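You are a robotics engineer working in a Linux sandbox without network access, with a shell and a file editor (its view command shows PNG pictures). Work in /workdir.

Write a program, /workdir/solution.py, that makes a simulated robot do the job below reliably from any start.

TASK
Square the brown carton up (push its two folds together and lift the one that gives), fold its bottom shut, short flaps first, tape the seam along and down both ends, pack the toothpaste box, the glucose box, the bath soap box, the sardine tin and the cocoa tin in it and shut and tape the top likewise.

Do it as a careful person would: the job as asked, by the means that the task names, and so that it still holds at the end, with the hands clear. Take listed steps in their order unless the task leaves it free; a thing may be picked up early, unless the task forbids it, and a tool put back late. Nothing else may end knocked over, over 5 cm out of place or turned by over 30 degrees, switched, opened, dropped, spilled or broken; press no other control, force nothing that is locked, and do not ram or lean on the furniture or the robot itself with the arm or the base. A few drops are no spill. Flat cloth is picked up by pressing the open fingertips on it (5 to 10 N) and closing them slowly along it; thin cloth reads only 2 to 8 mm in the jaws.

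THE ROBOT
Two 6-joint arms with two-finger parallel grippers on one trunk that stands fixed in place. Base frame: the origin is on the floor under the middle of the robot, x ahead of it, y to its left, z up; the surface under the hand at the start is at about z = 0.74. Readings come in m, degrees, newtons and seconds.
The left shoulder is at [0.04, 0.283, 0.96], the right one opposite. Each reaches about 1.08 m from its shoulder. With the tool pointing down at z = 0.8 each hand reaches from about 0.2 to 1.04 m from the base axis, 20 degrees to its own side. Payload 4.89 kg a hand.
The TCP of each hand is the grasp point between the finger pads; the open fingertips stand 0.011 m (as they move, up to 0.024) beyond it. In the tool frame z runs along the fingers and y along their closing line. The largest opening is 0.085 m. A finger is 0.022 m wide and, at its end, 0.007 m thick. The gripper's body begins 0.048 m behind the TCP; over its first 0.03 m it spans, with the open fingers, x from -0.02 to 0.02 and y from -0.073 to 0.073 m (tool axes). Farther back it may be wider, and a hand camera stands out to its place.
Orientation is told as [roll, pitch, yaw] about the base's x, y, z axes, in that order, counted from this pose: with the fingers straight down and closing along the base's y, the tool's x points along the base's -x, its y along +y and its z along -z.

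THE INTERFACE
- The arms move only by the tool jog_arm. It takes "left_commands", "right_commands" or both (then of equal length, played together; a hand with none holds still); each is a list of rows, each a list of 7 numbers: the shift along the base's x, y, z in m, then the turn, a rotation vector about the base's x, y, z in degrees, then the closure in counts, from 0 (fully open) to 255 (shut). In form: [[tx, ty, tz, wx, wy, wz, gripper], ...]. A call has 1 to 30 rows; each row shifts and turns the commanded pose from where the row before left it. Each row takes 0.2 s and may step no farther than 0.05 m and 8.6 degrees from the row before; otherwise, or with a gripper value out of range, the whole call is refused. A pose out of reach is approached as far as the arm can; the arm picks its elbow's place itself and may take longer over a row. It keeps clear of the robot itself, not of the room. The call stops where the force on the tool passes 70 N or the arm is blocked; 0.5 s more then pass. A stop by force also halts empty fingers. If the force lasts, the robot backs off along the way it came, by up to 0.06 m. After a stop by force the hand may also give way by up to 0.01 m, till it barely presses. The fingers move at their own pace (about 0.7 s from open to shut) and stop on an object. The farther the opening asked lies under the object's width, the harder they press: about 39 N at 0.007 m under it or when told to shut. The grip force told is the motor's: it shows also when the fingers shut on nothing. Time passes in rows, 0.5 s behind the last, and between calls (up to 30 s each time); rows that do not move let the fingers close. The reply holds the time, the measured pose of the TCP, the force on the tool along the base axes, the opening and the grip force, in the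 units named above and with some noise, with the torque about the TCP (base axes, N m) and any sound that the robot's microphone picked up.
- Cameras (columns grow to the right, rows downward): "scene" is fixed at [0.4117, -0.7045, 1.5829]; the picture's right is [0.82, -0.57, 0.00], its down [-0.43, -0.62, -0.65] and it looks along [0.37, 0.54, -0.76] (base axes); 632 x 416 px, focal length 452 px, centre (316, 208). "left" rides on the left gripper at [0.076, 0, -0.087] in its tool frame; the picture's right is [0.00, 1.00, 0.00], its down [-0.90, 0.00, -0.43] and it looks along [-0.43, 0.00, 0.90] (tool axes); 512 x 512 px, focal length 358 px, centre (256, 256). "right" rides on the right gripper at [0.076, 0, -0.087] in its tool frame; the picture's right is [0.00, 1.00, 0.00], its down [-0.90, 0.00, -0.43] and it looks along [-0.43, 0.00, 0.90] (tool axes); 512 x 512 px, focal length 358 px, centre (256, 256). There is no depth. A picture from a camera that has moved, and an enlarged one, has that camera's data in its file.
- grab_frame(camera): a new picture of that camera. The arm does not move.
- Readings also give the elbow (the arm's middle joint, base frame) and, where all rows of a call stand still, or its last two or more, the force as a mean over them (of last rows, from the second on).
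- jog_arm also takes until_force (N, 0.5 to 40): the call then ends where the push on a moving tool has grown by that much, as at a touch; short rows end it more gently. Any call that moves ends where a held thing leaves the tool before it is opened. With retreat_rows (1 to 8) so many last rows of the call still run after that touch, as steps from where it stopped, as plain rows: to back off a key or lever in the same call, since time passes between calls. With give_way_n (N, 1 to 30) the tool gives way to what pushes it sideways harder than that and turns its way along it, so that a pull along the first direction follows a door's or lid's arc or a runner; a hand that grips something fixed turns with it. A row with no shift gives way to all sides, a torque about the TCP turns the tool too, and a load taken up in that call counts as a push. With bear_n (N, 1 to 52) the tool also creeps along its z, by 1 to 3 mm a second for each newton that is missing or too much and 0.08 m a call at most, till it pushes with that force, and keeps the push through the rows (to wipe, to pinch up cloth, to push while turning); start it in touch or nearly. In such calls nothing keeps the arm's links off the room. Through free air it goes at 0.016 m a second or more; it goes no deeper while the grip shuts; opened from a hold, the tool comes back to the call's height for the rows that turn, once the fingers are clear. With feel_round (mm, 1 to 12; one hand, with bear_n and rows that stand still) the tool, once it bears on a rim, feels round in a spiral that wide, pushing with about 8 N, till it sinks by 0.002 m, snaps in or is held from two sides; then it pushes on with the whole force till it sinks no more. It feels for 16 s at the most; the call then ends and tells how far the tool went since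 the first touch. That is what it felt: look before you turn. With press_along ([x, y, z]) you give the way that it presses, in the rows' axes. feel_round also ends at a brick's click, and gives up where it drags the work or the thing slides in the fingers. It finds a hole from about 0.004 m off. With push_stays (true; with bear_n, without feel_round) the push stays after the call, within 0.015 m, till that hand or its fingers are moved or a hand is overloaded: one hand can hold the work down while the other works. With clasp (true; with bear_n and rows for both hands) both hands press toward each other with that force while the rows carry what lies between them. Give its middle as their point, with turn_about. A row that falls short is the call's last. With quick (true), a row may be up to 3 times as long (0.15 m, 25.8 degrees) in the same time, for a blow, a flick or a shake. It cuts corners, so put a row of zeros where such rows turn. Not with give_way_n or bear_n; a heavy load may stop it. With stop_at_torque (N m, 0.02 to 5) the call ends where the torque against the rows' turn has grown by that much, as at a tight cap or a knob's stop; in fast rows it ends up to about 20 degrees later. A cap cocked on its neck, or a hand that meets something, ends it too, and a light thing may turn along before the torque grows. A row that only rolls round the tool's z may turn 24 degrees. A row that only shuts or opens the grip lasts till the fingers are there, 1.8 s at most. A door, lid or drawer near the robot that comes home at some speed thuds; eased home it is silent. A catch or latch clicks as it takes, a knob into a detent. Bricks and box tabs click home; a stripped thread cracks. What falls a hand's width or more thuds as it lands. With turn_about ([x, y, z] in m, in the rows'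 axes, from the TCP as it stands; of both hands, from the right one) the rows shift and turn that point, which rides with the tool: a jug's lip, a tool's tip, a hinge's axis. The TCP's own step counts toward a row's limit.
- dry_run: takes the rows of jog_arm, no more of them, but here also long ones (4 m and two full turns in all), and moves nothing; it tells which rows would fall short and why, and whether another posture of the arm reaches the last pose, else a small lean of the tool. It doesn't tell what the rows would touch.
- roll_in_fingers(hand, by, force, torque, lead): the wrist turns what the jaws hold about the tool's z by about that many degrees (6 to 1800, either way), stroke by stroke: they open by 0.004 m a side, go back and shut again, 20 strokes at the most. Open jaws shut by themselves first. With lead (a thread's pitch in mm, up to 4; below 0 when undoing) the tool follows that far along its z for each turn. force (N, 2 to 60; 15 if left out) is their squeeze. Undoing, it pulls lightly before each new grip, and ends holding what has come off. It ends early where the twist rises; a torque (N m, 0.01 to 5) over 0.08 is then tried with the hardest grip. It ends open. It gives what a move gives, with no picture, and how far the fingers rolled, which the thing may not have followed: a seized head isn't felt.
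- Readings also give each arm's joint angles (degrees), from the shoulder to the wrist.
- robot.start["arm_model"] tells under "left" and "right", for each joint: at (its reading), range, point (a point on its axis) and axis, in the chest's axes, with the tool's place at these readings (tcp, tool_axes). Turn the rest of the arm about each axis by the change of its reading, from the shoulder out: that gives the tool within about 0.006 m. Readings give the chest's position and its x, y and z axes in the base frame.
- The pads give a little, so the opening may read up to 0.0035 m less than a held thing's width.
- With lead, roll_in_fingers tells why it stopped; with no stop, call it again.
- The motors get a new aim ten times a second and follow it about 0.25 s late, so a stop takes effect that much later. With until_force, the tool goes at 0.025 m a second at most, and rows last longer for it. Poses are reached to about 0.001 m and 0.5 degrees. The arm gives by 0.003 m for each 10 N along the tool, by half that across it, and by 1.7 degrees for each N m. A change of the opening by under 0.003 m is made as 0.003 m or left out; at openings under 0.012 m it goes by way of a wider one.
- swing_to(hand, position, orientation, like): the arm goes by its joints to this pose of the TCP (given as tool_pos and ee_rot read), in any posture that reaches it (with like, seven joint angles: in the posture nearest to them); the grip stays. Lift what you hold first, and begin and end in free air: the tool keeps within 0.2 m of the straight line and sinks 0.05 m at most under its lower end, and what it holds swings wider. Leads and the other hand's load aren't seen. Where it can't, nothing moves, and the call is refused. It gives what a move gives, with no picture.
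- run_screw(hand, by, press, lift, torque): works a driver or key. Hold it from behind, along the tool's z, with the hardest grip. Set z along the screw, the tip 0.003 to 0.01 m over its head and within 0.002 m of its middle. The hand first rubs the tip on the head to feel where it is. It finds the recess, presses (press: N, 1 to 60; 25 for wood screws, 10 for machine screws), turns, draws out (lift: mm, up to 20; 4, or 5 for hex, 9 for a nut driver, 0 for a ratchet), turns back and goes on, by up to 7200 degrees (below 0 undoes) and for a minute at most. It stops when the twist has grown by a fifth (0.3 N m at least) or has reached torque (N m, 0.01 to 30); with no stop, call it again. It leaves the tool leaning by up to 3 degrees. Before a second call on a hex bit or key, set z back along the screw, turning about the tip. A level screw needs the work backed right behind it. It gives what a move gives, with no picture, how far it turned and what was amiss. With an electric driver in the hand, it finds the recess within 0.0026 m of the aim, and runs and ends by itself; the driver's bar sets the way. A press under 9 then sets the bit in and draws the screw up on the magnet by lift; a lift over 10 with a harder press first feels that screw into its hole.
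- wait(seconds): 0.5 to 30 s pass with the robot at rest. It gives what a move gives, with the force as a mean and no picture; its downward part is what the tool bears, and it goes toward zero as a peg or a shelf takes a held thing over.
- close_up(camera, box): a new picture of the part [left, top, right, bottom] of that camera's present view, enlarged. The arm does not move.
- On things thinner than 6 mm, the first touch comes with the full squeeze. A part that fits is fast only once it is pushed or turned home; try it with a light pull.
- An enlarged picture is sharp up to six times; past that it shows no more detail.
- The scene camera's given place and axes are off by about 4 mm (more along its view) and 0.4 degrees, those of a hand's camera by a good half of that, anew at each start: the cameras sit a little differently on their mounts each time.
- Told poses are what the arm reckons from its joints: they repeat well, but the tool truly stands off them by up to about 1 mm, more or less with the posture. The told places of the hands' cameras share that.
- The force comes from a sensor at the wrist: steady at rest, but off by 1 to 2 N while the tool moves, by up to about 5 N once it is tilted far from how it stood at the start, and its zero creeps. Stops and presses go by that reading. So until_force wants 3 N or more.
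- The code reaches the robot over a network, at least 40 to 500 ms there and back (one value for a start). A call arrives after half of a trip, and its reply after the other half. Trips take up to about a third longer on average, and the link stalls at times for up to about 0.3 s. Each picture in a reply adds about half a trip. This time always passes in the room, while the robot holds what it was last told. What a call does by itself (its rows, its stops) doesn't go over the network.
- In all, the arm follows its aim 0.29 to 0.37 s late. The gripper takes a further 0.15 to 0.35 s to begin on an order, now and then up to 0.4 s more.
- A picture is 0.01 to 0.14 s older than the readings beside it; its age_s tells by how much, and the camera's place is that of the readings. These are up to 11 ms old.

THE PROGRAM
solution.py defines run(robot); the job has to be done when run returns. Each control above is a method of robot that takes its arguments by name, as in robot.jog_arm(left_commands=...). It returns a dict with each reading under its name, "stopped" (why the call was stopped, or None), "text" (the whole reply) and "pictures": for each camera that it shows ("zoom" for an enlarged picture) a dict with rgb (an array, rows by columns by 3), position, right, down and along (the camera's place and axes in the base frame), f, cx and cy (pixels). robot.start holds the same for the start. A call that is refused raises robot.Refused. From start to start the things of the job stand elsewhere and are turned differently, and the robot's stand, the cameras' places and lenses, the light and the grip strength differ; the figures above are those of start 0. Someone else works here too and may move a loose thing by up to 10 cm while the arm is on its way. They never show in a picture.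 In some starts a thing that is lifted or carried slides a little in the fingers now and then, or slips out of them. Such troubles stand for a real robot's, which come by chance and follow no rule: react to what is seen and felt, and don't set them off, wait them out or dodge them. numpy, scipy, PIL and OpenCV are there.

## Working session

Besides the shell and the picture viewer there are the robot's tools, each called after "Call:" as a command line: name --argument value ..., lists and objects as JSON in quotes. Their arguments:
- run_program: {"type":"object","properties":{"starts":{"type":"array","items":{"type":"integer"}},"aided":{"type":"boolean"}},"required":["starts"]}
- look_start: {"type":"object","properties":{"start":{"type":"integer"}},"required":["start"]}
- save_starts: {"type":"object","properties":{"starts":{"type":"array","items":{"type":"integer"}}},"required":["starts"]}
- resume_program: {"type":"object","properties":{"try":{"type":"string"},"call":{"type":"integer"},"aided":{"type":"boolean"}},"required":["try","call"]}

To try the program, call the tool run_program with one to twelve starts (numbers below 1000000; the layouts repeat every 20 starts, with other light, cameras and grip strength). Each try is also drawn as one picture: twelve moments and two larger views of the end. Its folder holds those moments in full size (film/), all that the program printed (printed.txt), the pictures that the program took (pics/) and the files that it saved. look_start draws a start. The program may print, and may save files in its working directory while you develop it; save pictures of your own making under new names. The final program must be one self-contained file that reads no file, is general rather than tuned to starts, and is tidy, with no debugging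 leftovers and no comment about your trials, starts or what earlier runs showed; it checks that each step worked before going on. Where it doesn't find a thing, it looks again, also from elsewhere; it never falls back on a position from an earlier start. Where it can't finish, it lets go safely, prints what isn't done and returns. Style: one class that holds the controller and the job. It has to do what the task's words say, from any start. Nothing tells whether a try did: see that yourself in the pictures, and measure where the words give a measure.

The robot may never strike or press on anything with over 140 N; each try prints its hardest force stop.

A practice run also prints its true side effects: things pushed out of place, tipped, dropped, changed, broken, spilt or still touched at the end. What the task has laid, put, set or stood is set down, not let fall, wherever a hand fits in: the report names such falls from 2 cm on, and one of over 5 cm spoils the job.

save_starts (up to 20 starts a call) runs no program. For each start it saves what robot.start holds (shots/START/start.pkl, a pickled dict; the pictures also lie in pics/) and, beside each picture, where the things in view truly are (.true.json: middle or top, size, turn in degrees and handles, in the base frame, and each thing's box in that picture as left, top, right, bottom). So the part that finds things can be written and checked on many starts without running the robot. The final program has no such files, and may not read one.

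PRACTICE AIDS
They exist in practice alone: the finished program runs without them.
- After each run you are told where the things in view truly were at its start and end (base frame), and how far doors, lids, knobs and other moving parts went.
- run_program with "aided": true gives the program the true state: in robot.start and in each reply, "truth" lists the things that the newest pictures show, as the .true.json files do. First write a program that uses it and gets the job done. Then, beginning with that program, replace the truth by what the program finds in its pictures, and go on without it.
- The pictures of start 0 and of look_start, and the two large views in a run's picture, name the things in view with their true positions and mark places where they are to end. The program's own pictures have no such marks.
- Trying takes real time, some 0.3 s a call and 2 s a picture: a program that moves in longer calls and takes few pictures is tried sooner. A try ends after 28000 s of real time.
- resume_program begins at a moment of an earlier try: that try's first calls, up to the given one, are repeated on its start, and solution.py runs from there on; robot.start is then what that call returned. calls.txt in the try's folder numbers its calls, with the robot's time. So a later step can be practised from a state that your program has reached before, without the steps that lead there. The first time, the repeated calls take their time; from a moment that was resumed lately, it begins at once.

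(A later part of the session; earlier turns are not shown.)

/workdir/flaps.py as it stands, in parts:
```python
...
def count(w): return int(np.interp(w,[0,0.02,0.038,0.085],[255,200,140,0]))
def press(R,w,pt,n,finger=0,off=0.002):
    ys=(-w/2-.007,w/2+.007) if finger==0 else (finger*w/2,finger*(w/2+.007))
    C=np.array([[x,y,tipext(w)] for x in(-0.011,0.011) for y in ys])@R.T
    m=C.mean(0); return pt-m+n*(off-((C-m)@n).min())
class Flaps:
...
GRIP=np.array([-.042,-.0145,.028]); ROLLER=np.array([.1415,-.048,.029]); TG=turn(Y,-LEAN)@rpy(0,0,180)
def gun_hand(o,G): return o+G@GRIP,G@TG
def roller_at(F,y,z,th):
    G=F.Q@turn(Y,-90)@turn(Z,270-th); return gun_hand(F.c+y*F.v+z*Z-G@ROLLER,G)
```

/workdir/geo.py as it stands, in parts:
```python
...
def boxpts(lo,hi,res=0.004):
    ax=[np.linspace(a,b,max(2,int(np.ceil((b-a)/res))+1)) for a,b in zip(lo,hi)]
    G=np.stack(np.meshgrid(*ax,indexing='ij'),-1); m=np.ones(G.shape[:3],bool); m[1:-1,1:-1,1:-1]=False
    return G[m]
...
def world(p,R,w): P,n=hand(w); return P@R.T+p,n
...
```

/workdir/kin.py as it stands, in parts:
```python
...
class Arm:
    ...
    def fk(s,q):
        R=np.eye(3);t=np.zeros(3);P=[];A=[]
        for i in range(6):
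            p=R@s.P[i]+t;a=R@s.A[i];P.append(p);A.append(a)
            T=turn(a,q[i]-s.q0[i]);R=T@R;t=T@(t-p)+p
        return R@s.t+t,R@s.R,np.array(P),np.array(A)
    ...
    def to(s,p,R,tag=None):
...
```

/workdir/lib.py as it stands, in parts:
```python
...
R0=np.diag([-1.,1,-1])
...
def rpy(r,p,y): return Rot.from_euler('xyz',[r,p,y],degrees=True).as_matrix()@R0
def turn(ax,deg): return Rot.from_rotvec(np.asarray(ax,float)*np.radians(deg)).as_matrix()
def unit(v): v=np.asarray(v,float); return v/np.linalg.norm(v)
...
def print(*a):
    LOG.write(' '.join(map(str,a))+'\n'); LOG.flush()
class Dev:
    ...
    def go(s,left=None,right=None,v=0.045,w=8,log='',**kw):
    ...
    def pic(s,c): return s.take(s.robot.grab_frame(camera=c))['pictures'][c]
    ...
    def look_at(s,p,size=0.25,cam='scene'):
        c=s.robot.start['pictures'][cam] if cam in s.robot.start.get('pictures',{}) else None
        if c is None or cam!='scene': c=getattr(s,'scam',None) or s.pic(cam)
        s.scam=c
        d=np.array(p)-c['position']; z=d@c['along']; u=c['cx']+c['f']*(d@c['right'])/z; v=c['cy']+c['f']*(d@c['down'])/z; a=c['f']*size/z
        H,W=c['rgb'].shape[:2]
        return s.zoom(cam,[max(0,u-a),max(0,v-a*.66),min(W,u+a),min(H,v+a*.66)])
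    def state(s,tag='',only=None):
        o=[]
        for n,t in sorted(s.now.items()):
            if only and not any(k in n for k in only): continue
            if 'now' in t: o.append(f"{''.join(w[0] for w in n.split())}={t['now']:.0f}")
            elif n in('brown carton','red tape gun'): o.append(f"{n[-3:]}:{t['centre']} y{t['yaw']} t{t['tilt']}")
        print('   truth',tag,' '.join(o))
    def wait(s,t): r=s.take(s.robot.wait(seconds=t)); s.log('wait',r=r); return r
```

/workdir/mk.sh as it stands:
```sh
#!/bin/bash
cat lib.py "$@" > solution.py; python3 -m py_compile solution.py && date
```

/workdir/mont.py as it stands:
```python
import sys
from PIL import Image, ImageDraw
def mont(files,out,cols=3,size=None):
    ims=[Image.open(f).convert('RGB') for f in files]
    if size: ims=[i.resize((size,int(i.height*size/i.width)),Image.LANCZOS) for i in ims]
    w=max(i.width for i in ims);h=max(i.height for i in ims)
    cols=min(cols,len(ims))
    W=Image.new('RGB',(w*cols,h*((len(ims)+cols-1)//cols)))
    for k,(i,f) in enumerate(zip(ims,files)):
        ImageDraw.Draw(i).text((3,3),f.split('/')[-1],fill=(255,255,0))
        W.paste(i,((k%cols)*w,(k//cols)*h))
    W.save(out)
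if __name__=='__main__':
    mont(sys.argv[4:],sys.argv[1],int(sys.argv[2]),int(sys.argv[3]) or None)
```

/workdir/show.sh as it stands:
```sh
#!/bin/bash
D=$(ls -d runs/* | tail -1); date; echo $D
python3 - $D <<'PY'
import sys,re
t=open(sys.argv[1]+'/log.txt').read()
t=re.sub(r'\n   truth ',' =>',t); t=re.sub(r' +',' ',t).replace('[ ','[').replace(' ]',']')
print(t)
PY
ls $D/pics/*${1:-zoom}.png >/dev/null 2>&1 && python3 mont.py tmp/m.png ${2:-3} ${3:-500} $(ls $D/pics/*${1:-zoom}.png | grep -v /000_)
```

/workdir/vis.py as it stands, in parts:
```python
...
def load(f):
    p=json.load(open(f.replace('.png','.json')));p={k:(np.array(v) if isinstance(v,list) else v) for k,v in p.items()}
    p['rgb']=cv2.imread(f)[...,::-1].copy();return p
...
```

```bash
cd /workdir; cat >> geo.py <<'E'
def seg(a,b,r): n=int(np.linalg.norm(b-a)/.012)+2; return np.column_stack([np.linspace(a,b,n),np.full(n,r)])
def links(a):
    t,R,P,A=a.fk(a.q); w3=t-.242*R[:,2]; e=P[1]+(P[2]-P[1])-A[1]*((P[2]-P[1])@A[1]); lat=unit(P[4]-P[3]); rad=unit(w3-P[4])
    return np.vstack([seg(P[1],e,.055),seg(e,P[2],.06),seg(P[2],P[3],.04),seg(P[3]-.02*lat,P[4],.041),seg(P[4]-.02*rad,w3,.041),seg(w3-.02*R[:,2],t-.13*R[:,2],.04)])
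def cyl(c,r,z0,z1): return np.array([[c[0]+q*np.cos(t),c[1]+q*np.sin(t),z] for t in np.linspace(0,6.28,int(r*900)+8) for z in np.linspace(z0,z1,8) for q in((r,r*.6,r*.2) if z in(z0,z1) else (r,))])
GUN=np.vstack([cyl((.0365,.011),.054,.003,.053),cyl((.0365,.011),.014,.053,.058),cyl((.1415,-.048),.012,.003,.055),boxpts([-.153,-.025,.013],[-.02,-.004,.045],.007),boxpts([-.02,-.05,0],[.14,.02,.003],.008),boxpts([.12,-.04,.003],[.135,-.022,.055],.007)])
def body(a,w,gun=None):
    P,n=world(a.p,a.Rc,w); B=np.vstack([np.column_stack([P[::3],np.zeros(len(P[::3]))]),links(a)])
    if gun is not None: B=np.vstack([B,np.column_stack([gun,np.zeros(len(gun))])])
    return B
def gap(A,B):
    best=(9,None)
    for ra in np.unique(A[:,3]):
        T=cKDTree(A[A[:,3]==ra,:3]); d,i=T.query(B[:,:3]); d=d-ra-B[:,3]; j=d.argmin()
        if d[j]<best[0]: best=(d[j],(ra,B[j]))
    return best
E
cat > tmp/t2.py <<'E'
import sys; sys.path.insert(0,'/workdir')
from geo import *
exec(open('/workdir/flaps.py').read())
def gunpts(a): G=a.Rc@TG.T; return (GUN-GRIP)@G.T+a.p
for c in([.61,-.32,.927],[.48,-.2,.927],[.68,-.2,.927],[.61,-.32,.845],[.48,-.2,.845],[.68,-.2,.845]):
    F=Flaps(np.array(c),0); r=Arm('right'); P=np.array([.6,-.72,1.08]); r.to(P,turn(Z,10)@TG)
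    for t in(.25,.5,.75,1): r.to(P,turn(Y,-90*t*t)@turn(Z,10+115*t)@TG)
    S=[]
    for y,z,th in[(-.136,-.045,145),(-.13,.01,100),(-.12,.014,60),(0,.014,60),(.04,.014,60),(.08,.014,60),(.122,.014,60),(.136,0,20),(.136,-.05,20),(.136,-.05,52),(.18,-.05,52),(.18,.05,52)]:
        e=r.to(*roller_at(F,y,z,th)); 
        if y>=0: S.append(body(r,.022,gunpts(r)))
        if e[0]>.002 or e[1]<.08: print('R',y,z,th,e)
    print(c,'lowest',min((s[:,2]-s[:,3]).min() for s in S).round(3))
    for yaw,lf,ll,w,v in[(180,20,0,.06,.05),(-150,25,0,.04,.05),(-135,30,0,.03,.05),(-135,30,0,.03,0),(-90,40,0,.0,.05),(-135,35,15,.03,.05),(-170,30,0,.06,.0)]:
        l=Arm('left'); R=turn(Y,lf)@turn(X,-ll)@rpy(0,0,-90); l.to(F.c+[.06,v,.1],R); R=turn(Y,lf)@turn(X,-ll)@rpy(0,0,-abs(yaw))
        e=l.to(press(R,w,F.c+[.062,v,0],Z),R); B=body(l,w)
        g=[gap(B,s) for s in S]; k=int(np.argmin([x[0] for x in g]))
        print('  ',yaw,lf,ll,w,v,'err %.3f sv %.2f'%e,l.q.round(0),'gap %.3f'%g[k][0],k,g[k][1][0],(g[k][1][1]-[*c,0]).round(2))
E
python3 tmp/t2.py
```

```text
R -0.136 -0.045 145 (np.float64(3.9235439616431155e-05), np.float64(0.06965989133647754))
[0.61, -0.32, 0.927] lowest 0.853
   180 20 0 0.06 0.05 err 2.884 sv 0.01 [  33.  112.    2.  -66.   81. -140.] gap 0.012 5 0.06 [-0.25  0.36 -0.03  0.04]
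   -150 25 0 0.04 0.05 err 2.792 sv 0.01 [  27.  112.    2.  -66.   75. -131.] gap 0.014 2 0.0 [0.03 0.07 0.02 0.  ]
   -135 30 0 0.03 0.05 err 2.743 sv 0.01 [  27.  112.    2.  -66.   65. -110.] gap 0.015 2 0.0 [0.03 0.06 0.03 0.  ]
   -135 30 0 0.03 0 err 2.717 sv 0.01 [  28.  112.    2.  -66.   65. -107.] gap 0.014 0 0.0 [0.03 0.01 0.03 0.  ]
   -90 40 0 0.0 0.05 err 2.504 sv 0.01 [ 28. 112.   2. -66.  65. -63.] gap 0.017 5 0.06 [-0.25  0.36 -0.03  0.04]
   -135 35 15 0.03 0.05 err 2.696 sv 0.01 [  22.  112.    2.  -66.   51. -113.] gap 0.014 2 0.0 [0.03 0.06 0.03 0.  ]
   -170 30 0 0.06 0.0 err 2.739 sv 0.01 [  33.  112.    2.  -66.   78. -133.] gap 0.012 5 0.06 [-0.25  0.36 -0.03  0.04]
R -0.136 -0.045 145 (np.float64(5.910702315046462e-05), np.float64(0.025273080846089025))
R -0.13 0.01 100 (np.float64(1.5289808527042327e-05), np.float64(0.02590540979161357))
R 0.136 0 20 (np.float64(4.2942566997549826e-05), np.float64(0.07464732692062398))
R 0.136 -0.05 20 (np.float64(7.627909018284787e-06), np.float64(0.075233515292282))
[0.48, -0.2, 0.927] lowest 0.865
   180 20 0 0.06 0.05 err 0.000 sv 0.11 [  35.   47.   50.   80.   79. -146.] gap -0.079 8 0.06 [-0.24  0.33  0.3   0.04]
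   -150 25 0 0.04 0.05 err 0.000 sv 0.10 [  34.   50.   42.   72.   76. -118.] gap -0.093 8 0.06 [-0.23  0.33  0.3   0.04]
   -135 30 0 0.03 0.05 err 0.000 sv 0.08 [  34.   54.   35.   64.   74. -105.] gap -0.090 8 0.06 [-0.2   0.33  0.29  0.04]
   -135 30 0 0.03 0 err 0.245 sv 0.01 [  36.   66.   13.   54.   73. -102.] gap -0.089 7 0.055 [-0.23  0.31  0.18  0.04]
   -90 40 0 0.0 0.05 err 0.000 sv 0.04 [ 32.  66.  16.  46.  70. -64.] gap -0.088 7 0.055 [-0.2   0.32  0.19  0.04]
   -135 35 15 0.03 0.05 err 0.000 sv 0.12 [  29.   48.   50.   74.   60. -108.] gap -0.072 8 0.055 [-0.24  0.33  0.3   0.04]
   -170 30 0 0.06 0.0 err 0.277 sv 0.01 [  37.   64.   17.   56.   73. -137.] gap -0.082 7 0.055 [-0.23  0.31  0.18  0.04]
R -0.136 -0.045 145 (np.float64(3.235959282953405e-05), np.float64(0.07464431769391984))
[0.68, -0.2, 0.927] lowest 0.855
   180 20 0 0.06 0.05 err 2.843 sv 0.01 [  18.  112.    2.  -66.   74. -161.] gap 0.001 5 0.06 [-0.25  0.36 -0.03  0.04]
   -150 25 0 0.04 0.05 err 2.762 sv 0.01 [  18.  112.    2.  -66.   71. -133.] gap 0.002 5 0.06 [-0.25  0.36 -0.03  0.04]
   -135 30 0 0.03 0.05 err 2.702 sv 0.01 [  25.  112.    2.  -66.   84. -110.] gap 0.007 5 0.06 [-0.25  0.36 -0.03  0.04]
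   -135 30 0 0.03 0 err 2.716 sv 0.01 [  22.  112.    2.  -66.   69. -113.] gap 0.005 5 0.06 [-0.25  0.36 -0.03  0.04]
   -90 40 0 0.0 0.05 err 2.492 sv 0.01 [ 20. 112.   2. -66.  72. -66.] gap 0.003 5 0.06 [-0.25  0.36 -0.03  0.04]
   -135 35 15 0.03 0.05 err 2.658 sv 0.01 [  15.  112.    2.  -66.   54. -119.] gap 0.001 5 0.06 [-0.25  0.36 -0.03  0.04]
   -170 30 0 0.06 0.0 err 2.718 sv 0.01 [  24.  112.    2.  -66.   76. -138.] gap 0.006 5 0.06 [-0.25  0.36 -0.03  0.04]
R -0.136 -0.045 145 (np.float64(1.7575451117187845e-06), np.float64(0.06854457491753171))
[0.61, -0.32, 0.845] lowest 0.771
   180 20 0 0.06 0.05 err 2.872 sv 0.01 [  30.  112.    2.  -66.   73. -149.] gap -0.034 5 0.06 [-0.25  0.36 -0.03  0.04]
   -150 25 0 0.04 0.05 err 2.815 sv 0.01 [  26.  112.    2.  -66.   66. -122.] gap -0.020 5 0.06 [-0.25  0.37 -0.02  0.04]
   -135 30 0 0.03 0.05 err 2.692 sv 0.01 [  29.  112.    2.  -66.   70. -104.] gap -0.031 5 0.06 [-0.25  0.36 -0.03  0.04]
   -135 30 0 0.03 0 err 2.706 sv 0.01 [ 30. 112.   2. -66.  70. -98.] gap -0.035 5 0.06 [-0.25  0.36 -0.03  0.04]
   -90 40 0 0.0 0.05 err 2.571 sv 0.01 [ 31. 112.   2. -66.  80. -66.] gap -0.036 5 0.06 [-0.25  0.36 -0.03  0.04]
   -135 35 15 0.03 0.05 err 2.767 sv 0.01 [  22.  112.    2.  -66.   51. -113.] gap -0.002 5 0.06 [-0.25  0.37 -0.02  0.04]
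   -170 30 0 0.06 0.0 err 2.754 sv 0.01 [  32.  112.    2.  -66.   76. -133.] gap -0.036 5 0.06 [-0.25  0.36 -0.03  0.04]
R -0.136 -0.045 145 (np.float64(7.384354286980834e-05), np.float64(0.02573971470237072))
R -0.13 0.01 100 (np.float64(0.06973496672226655), np.float64(0.02996211964626334))
R -0.12 0.014 60 (np.float64(7.1926655803984806e-06), np.float64(0.07476726470096678))
R 0.136 0 20 (np.float64(4.266194310916064e-05), np.float64(0.0756147654127755))
R 0.136 -0.05 20 (np.float64(8.390649269153997e-06), np.float64(0.0763323759801056))
[0.48, -0.2, 0.845] lowest 0.783
   180 20 0 0.06 0.05 err 0.000 sv 0.14 [  35.   50.   57.   90.   79. -146.] gap -0.033 8 0.055 [-0.24  0.33  0.3   0.04]
   -150 25 0 0.04 0.05 err 0.000 sv 0.13 [  34.   52.   51.   82.   76. -118.] gap -0.052 8 0.055 [-0.24  0.33  0.3   0.04]
   -135 30 0 0.03 0.05 err 0.000 sv 0.11 [  34.   56.   44.   74.   74. -105.] gap -0.074 8 0.055 [-0.24  0.33  0.3   0.04]
   -135 30 0 0.03 0 err 0.000 sv 0.07 [  36.   63.   29.   68.   73. -102.] gap -0.089 8 0.055 [-0.23  0.31  0.28  0.04]
   -90 40 0 0.0 0.05 err 0.000 sv 0.08 [ 32.  65.  30.  59.  70. -64.] gap -0.087 8 0.055 [-0.19  0.32  0.29  0.04]
   -135 35 15 0.03 0.05 err 0.000 sv 0.14 [  29.   51.   57.   83.   60. -108.] gap -0.048 8 0.055 [-0.24  0.37  0.34  0.  ]
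   -170 30 0 0.06 0.0 err 0.000 sv 0.07 [  37.   63.   31.   69.   73. -137.] gap -0.088 8 0.055 [-0.23  0.31  0.28  0.04]
R -0.136 -0.045 145 (np.float64(9.385411999299507e-05), np.float64(0.07325958160284428))
[0.68, -0.2, 0.845] lowest 0.773
   180 20 0 0.06 0.05 err 2.831 sv 0.01 [  20.  112.    2.  -66.   73. -153.] gap -0.058 5 0.06 [-0.25  0.36 -0.03  0.04]
   -150 25 0 0.04 0.05 err 2.771 sv 0.01 [  19.  112.    2.  -66.   71. -131.] gap -0.058 5 0.06 [-0.25  0.36 -0.03  0.04]
   -135 30 0 0.03 0.05 err 2.699 sv 0.01 [  25.  112.    2.  -66.   87. -113.] gap -0.048 5 0.06 [-0.25  0.36 -0.03  0.04]
   -135 30 0 0.03 0 err 2.665 sv 0.01 [  21.  112.    2.  -66.   67. -112.] gap -0.056 5 0.06 [-0.25  0.36 -0.03  0.04]
   -90 40 0 0.0 0.05 err 2.510 sv 0.01 [ 22. 112.   2. -66.  78. -65.] gap -0.054 5 0.06 [-0.25  0.36 -0.03  0.04]
   -135 35 15 0.03 0.05 err 2.711 sv 0.01 [  19.  112.    2.  -66.   69. -112.] gap -0.058 5 0.06 [-0.25  0.36 -0.03  0.04]
   -170 30 0 0.06 0.0 err 2.678 sv 0.01 [  24.  112.    2.  -66.   74. -142.] gap -0.050 5 0.06 [-0.25  0.36 -0.03  0.04]
```

```bash
cd /workdir; tail -5 runs/016_start7/calls.txt | cut -c1-160; python3 -c "
import json;t=json.load(open('runs/017_start7/truth.json'));print(t.keys())"; grep -n "gun" runs/012_start7/log.txt | head -3 | cut -c1-250; grep -n "down\|grip" runs/012_start7/log.txt | cut -c1-200; grep -o "gun:[^t]*t[0-9]*" runs/01[2-4]_start7/log.txt | head -20
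```

```text
133 217.6 s jog_arm
134 219.0 s jog_arm
135 220.9 s jog_arm
136 221.2 s close_up
137 221.7 s grab_frame
dict_keys(['brown carton', 'toothpaste box', 'inside', 'glucose box', 'bath soap box', 'sardine tin', 'cocoa tin', 'back bottom flap', 'right bottom flap', 'back wall', 'front bottom flap', 'left bottom flap', 'back top flap', 'left wall', 'left top flap', 'front top flap'])
3:   truth  ton:[0.531, -0.318, 0.876] y-90.0 t90 fbf=68 lbf=88 lw=90 gun:[0.624, -0.701, 0.769] y10.0 t0 rbf=88
5:   truth  ton:[0.531, -0.318, 0.876] y-90.0 t90 fbf=68 lbf=88 lw=90 gun:[0.624, -0.701, 0.769] y10.0 t0 rbf=88
7:   truth  bbf=60 ton:[0.527, -0.32, 0.876] y-89.0 t90 fbf=69 lbf=89 lw=90 gun:[0.624, -0.701, 0.769] y10.0 t0 rbf=88
18:[147.2] down |R [ 0.5846 -0.7225  0.7671] e[-1  0 -1] 1d F[0.2,-0.3,1.1] M[0.05,0.07,0.01] w0.0604
19:[148.8] grip |R [ 0.5845 -0.7228  0.7677] e[-1  0  0] 1d F[0.6,-0.3,3.7] M[0.19,0.11,-0.09] w0.0221
runs/012_start7/log.txt:gun:[0.624, -0.701, 0.769] y10.0 t0
runs/012_start7/log.txt:gun:[0.624, -0.701, 0.769] y10.0 t0
runs/012_start7/log.txt:gun:[0.624, -0.701, 0.769] y10.0 t0
runs/012_start7/log.txt:gun:[0.624, -0.701, 0.769] y10.0 t0
runs/012_start7/log.txt:gun:[0.624, -0.701, 0.769] y10.0 t0
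runs/012_start7/log.txt:gun:[0.624, -0.701, 0.769] y10.0 t0
runs/012_start7/log.txt:gun:[0.624, -0.701, 0.769] y10.0 t0
runs/012_start7/log.txt:gun:[0.626, -0.698, 0.769] y9.0 t0
runs/012_start7/log.txt:gun:[0.626, -0.697, 0.797] y9.0 t0
runs/012_start7/log.txt:gun:[0.607, -0.723, 0.769] y6.0 t0
runs/012_start7/log.txt:gun:[0.607, -0.723, 0.769] y6.0 t0
runs/012_start7/log.txt:gun:[0.607, -0.723, 0.769] y6.0 t0
runs/012_start7/log.txt:gun:[0.607, -0.723, 0.769] y6.0 t0
runs/013_start7/log.txt:gun:[0.626, -0.698, 0.797] y9.0 t0
runs/013_start7/log.txt:gun:[0.626, -0.698, 0.823] y9.0 t1
runs/013_start7/log.txt:gun:[0.626, -0.698, 0.847] y9.0 t1
runs/013_start7/log.txt:gun:[0.625, -0.698, 0.872] y9.0 t1
runs/013_start7/log.txt:gun:[0.625, -0.698, 0.897] y9.0 t1
runs/013_start7/log.txt:gun:[0.625, -0.698, 0.922] y9.0 t1
runs/013_start7/log.txt:gun:[0.626, -0.698, 0.947] y9.0 t1
```

```bash
cd /workdir; cat > e10.py <<'E'
def run(robot):
    s=Dev(robot); s.g={'left':count(.028),'right':255}
    c=np.array([0.6105,-0.349,0.927]); F=Flaps(c,2); u,v=F.u,F.v
    st=lambda: s.state(only=('brown','top flap','gun'))
    s.scam=s.pic('scene')
    s.go(right=[roller_at(F,.18,.06,65),roller_at(F,-.15,.06,90)],log='up')
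    s.pic('left'); s.look_at(c+[0,.124,-.03],.12,'left'); s.scam=None
    P=np.array([.6,-.72,1.08])
    s.go(right=[(P,turn(Y,-90*t*t)@turn(Z,9+145*t)@TG) for t in(1,.75,.5,.25,0)],log='turn')
    p,R=gun_hand(np.array([.626,-.698,.74]),turn(Z,9))
    s.go(right=[(p+.03*Z,R),(p+.008*Z,R)],v=.03,log='over'); s.wait(.5)
    s.go(right=[(p-.01*Z,R)],until_force=4,log='down',v=.004)
    p=s.cmd['right'][0]
    s.go(right=[(p,R,count(.06))],log='open'); s.go(right=[(p+.25*Z,R)],log='up'); s.pic('right'); s.pic('scene'); st()
    SG={'left':1,'right':-1}
    def hold(h,c,az,gap,Q):
        R=Q@turn(Y,az)@turn(X,-SG[h]*30)@rpy(0,0,-90*SG[h])
        return (c+SG[h]*gap*Q[:,1]-R@[-0.011,0,0.011],R,0)
    def both(L,**kw): return s.go(left=[hold('left',*x) for x in L],right=[hold('right',*x) for x in L],**kw)
    Q=F.Q; m=c.copy(); m[2]=.876
    both([(m+.1*Z,-45,.19,Q),(m,-45,.15,Q)],log='near')
    both([(m,-45,.128,Q),(m,-45,.119,Q)],log='clasp',v=.008); st()
    Q=np.eye(3); a=np.array([.60,-.32,.91])
    both([(m+.034*Z,-45,.119,F.Q),(a,-45,.119,Q),(a,45,.119,Q),(a*[1,1,0]+.835*Z,45,.119,Q)],log='turn',v=.025,w=6); st()
    b=a*[1,1,0]+.829*Z
    both([(b,45,.119,Q)],log='down',v=.004); both([(b,45,.135,Q)],log='open',v=.008); st()
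    both([(b,45,.145,Q),(b,-45,.145,Q)],log='back'); 
    both([(b,-45,.128,Q),(b,-45,.119,Q)],log='clasp',v=.008); st()
    a=np.array([.60,-.28,.855])
    both([(b+.026*Z,-45,.119,Q),(a,45,.119,Q),(a*[1,1,0]+.80*Z,45,.119,Q)],log='turn',v=.025,w=6); st()
    b=a*[1,1,0]+.793*Z
    both([(b,45,.119,Q)],log='down',v=.004); both([(b,45,.135,Q)],log='open',v=.008); st()
    both([(b+.02*Z,45,.145,Q),(b+.2*Z,20,.2,Q)],log='off')
    s.go(right=[([.5,-.65,1.1],R0)],left=[([.6,-.2,1.1],turn(X,-15)@rpy(0,0,-90))],log='look'); s.pic('left'); s.pic('scene'); s.state()
    for k,t in s.now.items():
        if 'pivot' in t: print(k,t['pivot'],t['centre'])
    print(s.T['inside'],s.T['brown carton'])
E
./mk.sh flaps.py e10.py
```

```text
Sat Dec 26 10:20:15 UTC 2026
```

Call:
resume_program --try "runs/016_start7" --call 137 --aided true

```text
start 7: the program ran to its end; ended at 265 s after 26 calls; force stops 0; side effects: none; picture: runs/018_start7/film.png
truly, at the start (base frame, m): brown carton middle [0.61, -0.265, 0.742], turned -90.0 degrees; toothpaste box middle [0.79, 0.049, 0.757], turned -100.0 degrees; brown carton inside top [0.565, -0.265, 0.828], turned -90.0 degrees; glucose box middle [0.561, -0.033, 0.76], turned 63.0 degrees; bath soap box middle [0.789, -0.092, 0.756], turned -105.0 degrees; sardine tin middle [0.673, 0.141, 0.753], turned 118.0 degrees; cocoa tin middle [0.467, 0.069, 0.762], turned 11.0 degrees; brown carton back bottom flap middle [0.516, -0.435, 0.752], turned to 0.0 degrees (shut 90.0, open 0.0); brown carton right bottom flap middle [0.52, -0.47, 0.745], turned to -0.0 degrees (shut 90.0, open 0.0); brown carton back wall middle [0.61, -0.435, 0.752], turned to 178.0 degrees (shut 90.0, open 0.0); brown carton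 front bottom flap middle [0.516, -0.265, 0.742], turned to 0.0 degrees (shut 90.0, open 0.0); brown carton left bottom flap middle [0.52, -0.23, 0.749], turned to 0.0 degrees (shut 90.0, open 0.0); brown carton back top flap middle [0.704, -0.435, 0.752], turned to 0.0 degrees (shut 90.0, open 0.0); brown carton left wall middle [0.61, -0.23, 0.749], turned to 2.0 degrees (shut 90.0, open 0.0); brown carton left top flap middle [0.7, -0.23, 0.749], turned to 0.0 degrees (shut 90.0, open 0.0); brown carton front top flap middle [0.704, -0.265, 0.742], turned to 0.0 degrees (shut 90.0, open 0.0)
truly, at the end (base frame, m): brown carton middle [0.525, -0.352, 0.876], turned -88.0 degrees; toothpaste box middle [0.79, 0.049, 0.757], turned -100.0 degrees; brown carton inside top [0.612, -0.349, 0.921], turned -88.0 degrees; bath soap box middle [0.789, -0.092, 0.756], turned -105.0 degrees; brown carton right bottom flap middle [0.615, -0.428, 0.923], turned to 89.9 degrees (shut 90.0, open 0.0); brown carton right wall middle [0.616, -0.471, 0.876], turned to 89.6 degrees (shut 90.0, open 0.0); brown carton left bottom flap middle [0.609, -0.271, 0.923], turned to 89.9 degrees (shut 90.0, open 0.0); brown carton left wall middle [0.608, -0.228, 0.876], turned to 89.6 degrees (shut 90.0, open 0.0); brown carton front bottom flap middle [0.568, -0.351, 0.927], turned to 90.2 degrees (shut 90.0, open 0.0); brown carton back bottom flap middle [0.656, -0.349, 0.927], turned to 90.2 degrees (shut 90.0, open 0.0); red tape gun middle [0.628, -0.694, 0.769], turned 9.0 degrees; brown carton right top flap middle [0.616, -0.472, 0.787], turned to -0.0 degrees (shut 90.0, open 0.0); brown carton back wall middle [0.699, -0.347, 0.876], turned to 90.4 degrees (shut 90.0, open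 0.0); brown carton left top flap middle [0.608, -0.228, 0.787], turned to -0.0 degrees (shut 90.0, open 0.0); brown carton back top flap middle [0.699, -0.347, 0.783], turned to 0.0 degrees (shut 90.0, open 0.0)
truly, parts that move: brown carton back bottom flap turns from 90 (shut) to 0 (open) degrees: 0 at the start, 0 to 90.3 on the way, 90.2 at the end; brown carton right bottom flap turns from 90 (shut) to 0 (open) degrees: -0 at the start, -0 to 90 on the way, 89.9 at the end; brown carton back wall turns from 90 (shut) to 0 (open) degrees: 178 at the start, 90.3 to 178 on the way, 90.4 at the end; brown carton front bottom flap turns from 90 (shut) to 0 (open) degrees: 0 at the start, 0 to 90.3 on the way, 90.2 at the end; brown carton left bottom flap turns from 90 (shut) to 0 (open) degrees: 0 at the start, 0 to 90 on the way, 89.9 at the end; brown carton back top flap turns from 90 (shut) to 0 (open) degrees: 0 at the start, -2.3 to 0 on the way, 0 at the end; brown carton left wall turns from 90 (shut) to 0 (open) degrees: 2 at the start, 2 to 89.7 on the way, 89.6 at the end; brown carton left top flap turns from 90 (shut) to 0 (open) degrees: 0 at the start, 0 to 0 on the way, -0 at the end
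```

```bash
cd /workdir; ./show.sh none; D=$(ls -d runs/* | tail -1); ls $D/pics; python3 mont.py tmp/m.png 3 600 $(ls $D/pics/*.png | tail -6)
```

```text
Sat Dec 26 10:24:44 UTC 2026
runs/018_start7
[225.6] up |R [0.6171 -0.5321 1.1704] e[-1 0 0] 0d F[0.6,-0.3,-1.4]
[232.9] turn |R [0.5995 -0.719 1.08] e[0 1 0] 0d F[0.0,0.2,-2.9]
[236.1] over |R [0.5864 -0.7182 0.7757] e[0 1 0] 0d F[-0.6,0.2,-2.2]
[237.4] wait |L [0.7184 0.1252 1.095] F[-0.3,-0.2,-1.1] |R [0.5864 -0.7182 0.7758] F[-0.7,0.1,-2.2]
[239.1] down |R [0.5864 -0.7188 0.7679] e[0 0 10] 1d F[-0.1,0.3,-1.8] STOP stopped in row 5 (right hand): the force on the tool changed
[240.8] open |R [0.5863 -0.7185 0.7681] e[0 0 0] 1d F[0.2,0.6,0.8]
[242.8] up |R [0.5857 -0.7185 1.0182] e[-1 0 0] 1d F[-0.1,0.2,1.0] => ton:[0.525, -0.352, 0.876] y-88.0 t90 ftf=1 gun:[0.628, -0.694, 0.769] y9.0 t0 rtf=-0
[246.2] near |L [0.6294 -0.0764 1.0081] e[28 108 129] 12d F[-0.8,0.1,-1.1] |R [0.6049 -0.6076 0.9907] e[-9 -94 112] 30d F[-1.5,-0.3,0.7] ## right hand out of reach, approached as far as the arm can: row 9 (row 9: joint 6 at its end (1 is at the shoulder); short by 0.012 m and 7.0 degrees)
[247.7] clasp |L [0.6314 -0.098 1.0072] e[28 117 128] 12d F[-0.8,0.3,-1.2] |R [0.6029 -0.594 0.991] e[-9 -111 112] 31d F[-0.8,-0.3,0.0] ## right hand out of reach, approached as far as the arm can: row 3 (row 3: joint 6 at its end (1 is at the shoulder); short by 0.009 m and 1.0 degrees) => btf=0 ton:[0.525, -0.352, 0.876] y-88.0 t90 ftf=1 ltf=-0 gun:[0.628, -0.694, 0.769] y9.0 t0 rtf=-0
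[249.2] turn |L [0.6286 -0.0833 1.0415] e[26 103 204] 79d F[-0.9,-0.3,-1.3] |R [0.5982 -0.5872 1.0248] e[-5 -133 187] 99d F[-1.1,-0.1,0.0] ## right hand out of reach, approached as far as the arm can: row 3 (row 3: joint 6 at its end (1 is at the shoulder); short by 0.009 m and 1.0 degrees) => btf=0 ton:[0.525, -0.352, 0.876] y-88.0 t90 ftf=1 ltf=-0 gun:[0.628, -0.694, 0.769] y9.0 t0 rtf=-0
[250.5] down |L [0.6286 -0.0836 1.0355] e[26 102 204] 79d F[-0.8,0.4,-0.9] |R [0.5979 -0.5873 1.0197] e[-5 -133 188] 99d F[-0.8,0.2,0.5]
[251.9] open |L [0.6281 -0.0674 1.036] e[25 103 204] 79d F[-0.9,-0.2,-1.0] |R [0.5978 -0.603 1.0191] e[-5 -133 187] 99d F[-0.8,0.0,0.1] => btf=0 ton:[0.525, -0.352, 0.876] y-88.0 t90 ftf=1 ltf=-0 gun:[0.628, -0.694, 0.769] y9.0 t0 rtf=-0
[254.8] back |L [0.6239 -0.0574 1.0351] e[27 103 203] 56d F[-3.4,1.1,-1.0] |R [0.5928 -0.6141 1.019] e[-4 -134 187] 70d F[0.4,-1.4,2.3] ## right hand out of reach, approached as far as the arm can: row 10 (row 10: the arm can't take that pose from this posture; short by 0.001 m and 6.0 degrees)
[257.6] clasp |L [0.6232 -0.084 1.0359] e[26 102 204] 56d F[-3.2,1.8,-0.6] |R [0.5914 -0.5888 1.0193] e[-6 -135 187] 70d F[0.1,-1.8,2.3] => btf=0 ton:[0.525, -0.352, 0.876] y-88.0 t90 ftf=1 ltf=-0 gun:[0.628, -0.694, 0.769] y9.0 t0 rtf=-0
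[259.2] turn |L [0.624 -0.0811 1.0613] e[21 65 258] 141d F[-3.3,0.8,-1.4] |R [0.5916 -0.5881 1.045] e[-11 -174 242] 154d F[0.5,-1.2,2.1] ## right hand out of reach, approached as far as the arm can: row 3 (row 3: the arm can't take that pose from this posture; short by 0.002 m and 5.0 degrees) => btf=0 ton:[0.525, -0.352, 0.876] y-88.0 t90 ftf=1 ltf=-0 gun:[0.628, -0.694, 0.769] y9.0 t0 rtf=-0
[260.5] down |L [0.6242 -0.0812 1.0545] e[21 65 259] 141d F[-3.3,1.3,-0.8] |R [0.5915 -0.588 1.0381] e[-11 -174 242] 154d F[0.1,-1.2,2.4]
[261.9] open |L [0.624 -0.0655 1.0544] e[21 64 259] 141d F[-3.3,0.7,-0.9] |R [0.5929 -0.6032 1.038] e[-10 -173 242] 154d F[0.5,-1.6,2.5] => btf=0 ton:[0.525, -0.352, 0.876] y-88.0 t90 ftf=1 ltf=-0 gun:[0.628, -0.694, 0.769] y9.0 t0 rtf=-0
[263.3] off |L [0.6236 -0.055 1.0749] e[22 10 78] 116d F[-3.0,1.0,-1.4] |R [0.592 -0.6097 1.05] e[-9 -115 53] 130d F[-0.2,-1.0,1.8] ## right hand out of reach, approached as far as the arm can: row 1 (row 1: the arm can't take that pose from this posture; short by 0.009 m and 0.0 degrees)
[264.3] look |L [0.6236 -0.0676 1.0832] e[24 132 -17] 98d F[-3.1,1.5,-1.0] |R [0.5893 -0.6115 1.0504] e[89 38 -50] 162d F[0.4,-1.2,2.0] ## right hand out of reach, approached as far as the arm can: row 1 (row 1: joint 6 at its end (1 is at the shoulder); short by 0.014 m and 7.0 degrees) => bbf=90 btf=0 bw=90 ton:[0.525, -0.352, 0.876] y-88.0 t90 fbf=90 ftf=1 lbf=90 ltf=-0 lw=90 gun:[0.628, -0.694, 0.769] y9.0 t0 rbf=90 rtf=-0 rw=90
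right bottom flap [0.616, -0.472, 0.923] [0.615, -0.428, 0.923]
right wall [0.531, -0.472, 0.876] [0.616, -0.471, 0.876]
left bottom flap [0.608, -0.228, 0.923] [0.609, -0.271, 0.923]
left wall [0.693, -0.228, 0.876] [0.608, -0.228, 0.876]
front bottom flap [0.525, -0.352, 0.927] [0.568, -0.351, 0.927]
back bottom flap [0.699, -0.347, 0.927] [0.656, -0.349, 0.927]
right top flap [0.616, -0.472, 0.83] [0.616, -0.472, 0.787]
back wall [0.701, -0.467, 0.876] [0.699, -0.347, 0.876]
left top flap [0.608, -0.228, 0.83] [0.608, -0.228, 0.787]
front top flap [0.525, -0.352, 0.826] [0.526, -0.352, 0.783]
back top flap [0.699, -0.347, 0.826] [0.699, -0.347, 0.783]
{'name': 'brown carton inside', 'top': [0.612, -0.349, 0.921], 'size': [0.228, 0.158], 'yaw': -88.0} {'name': 'brown carton', 'centre': [0.525, -0.352, 0.876], 'size': [0.24, 0.101, 0.004], 'yaw': -88.0, 'tilt': 90, 'foot_top_z': [0.826, 0.927]}

177_left.json
177_left.png
178_scene.json
178_scene.png
180_left.json
180_left.png
181_zoom.json
181_zoom.png
189_right.json
189_right.png
190_scene.json
190_scene.png
204_left.json
204_left.png
205_scene.json
205_scene.png
```

View /workdir/tmp/m.png

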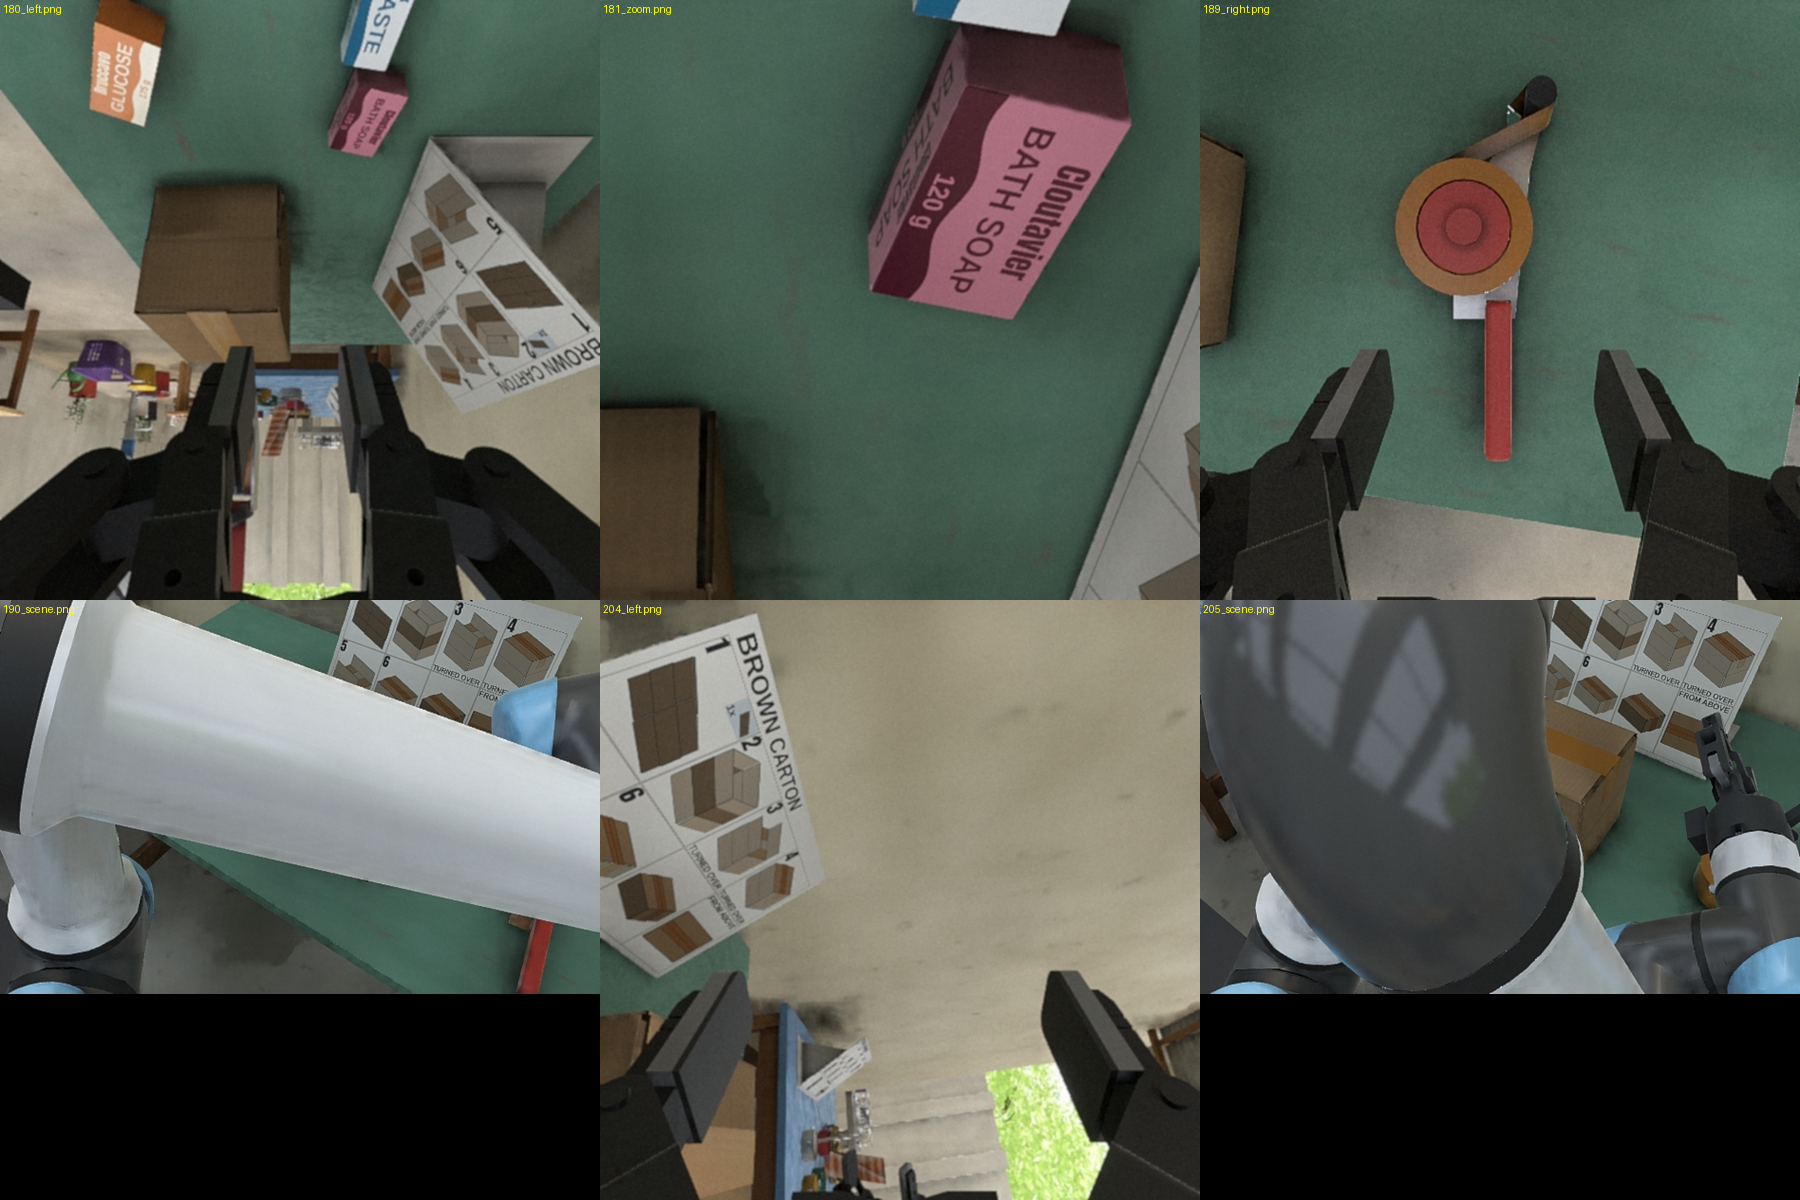

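```bash
cd /workdir
cat > ik.py <<'E'
from geo import *
def ik(sg,p,R):
    B=np.array([.06,sg*.42,.96]); z=R[:,2]; W=p-.242*z; d=W-B; r=np.hypot(*d[:2])
    ph=np.arctan2(d[1],d[0])+sg*np.arcsin(min(1,.1333/r)); D=np.array([np.cos(ph),np.sin(ph),0]); L=sg*np.array([D[1],-D[0],0])
    A=sg*unit(np.cross(L,z)); w2=W-.0997*A; w1=w2-.1333*L; a,b=(w1-B)@D,(w1-B)[2]; l=np.hypot(a,b)
    slack=.8172-l; l=min(l,.817)
    j3=np.pi-np.arccos((.425**2+.3922**2-l*l)/(2*.425*.3922)); j1=np.arctan2(a,b)-np.arccos((.425**2+l*l-.3922**2)/(2*.425*l))
    el=B+.425*(np.sin(j1)*D+np.cos(j1)*Z); j4=np.arctan2(A[2],A@D)+j1+j3
    j5=np.arccos(z@L); j6=np.arctan2(sg*(A@R[:,1]),-(A@R[:,0]))
    q=np.degrees([-sg*ph,j1,j3,j4,j5,j6])
    S=np.vstack([seg(B+.138*L,el+.138*L,.055),seg(el+.138*L,el,.06),seg(el,w1,.04),seg(w1-.02*L,w2,.041),seg(w2-.02*A,W,.041),seg(W-.02*z,p-.13*z,.04)])
    return q,slack,S
def whole(sg,p,R,w,gun=None):
    q,slack,S=ik(sg,p,R); P,n=world(p,R,w); P=P[::4]
    if gun is not None: P=np.vstack([P,gun[::2]])
    return q,slack,np.vstack([np.column_stack([P,np.zeros(len(P))]),S])
if __name__=='__main__':
    for h,sg in(('left',1),('right',-1)):
        a=Arm(h); p,R=np.array([.55,sg*.05,.9]),turn(Y,-30)@turn(X,-sg*25)@rpy(0,0,-sg*50); a.to(p,R); print(a.q,ik(sg,p,R)[:2])
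E
python3 ik.py
```

```text
[ 18.4    20.33  126.151 182.149  75.051 -33.563] (array([ 18.488,  20.334, 126.083, 182.107,  75.102,  33.49 ]), np.float64(0.4455717578487256))
[ 18.398  20.333 126.14  182.147  75.041 -33.573] (array([ 18.488,  20.334, 126.083, 182.107,  75.102,  33.49 ]), np.float64(0.4455717578487256))
```

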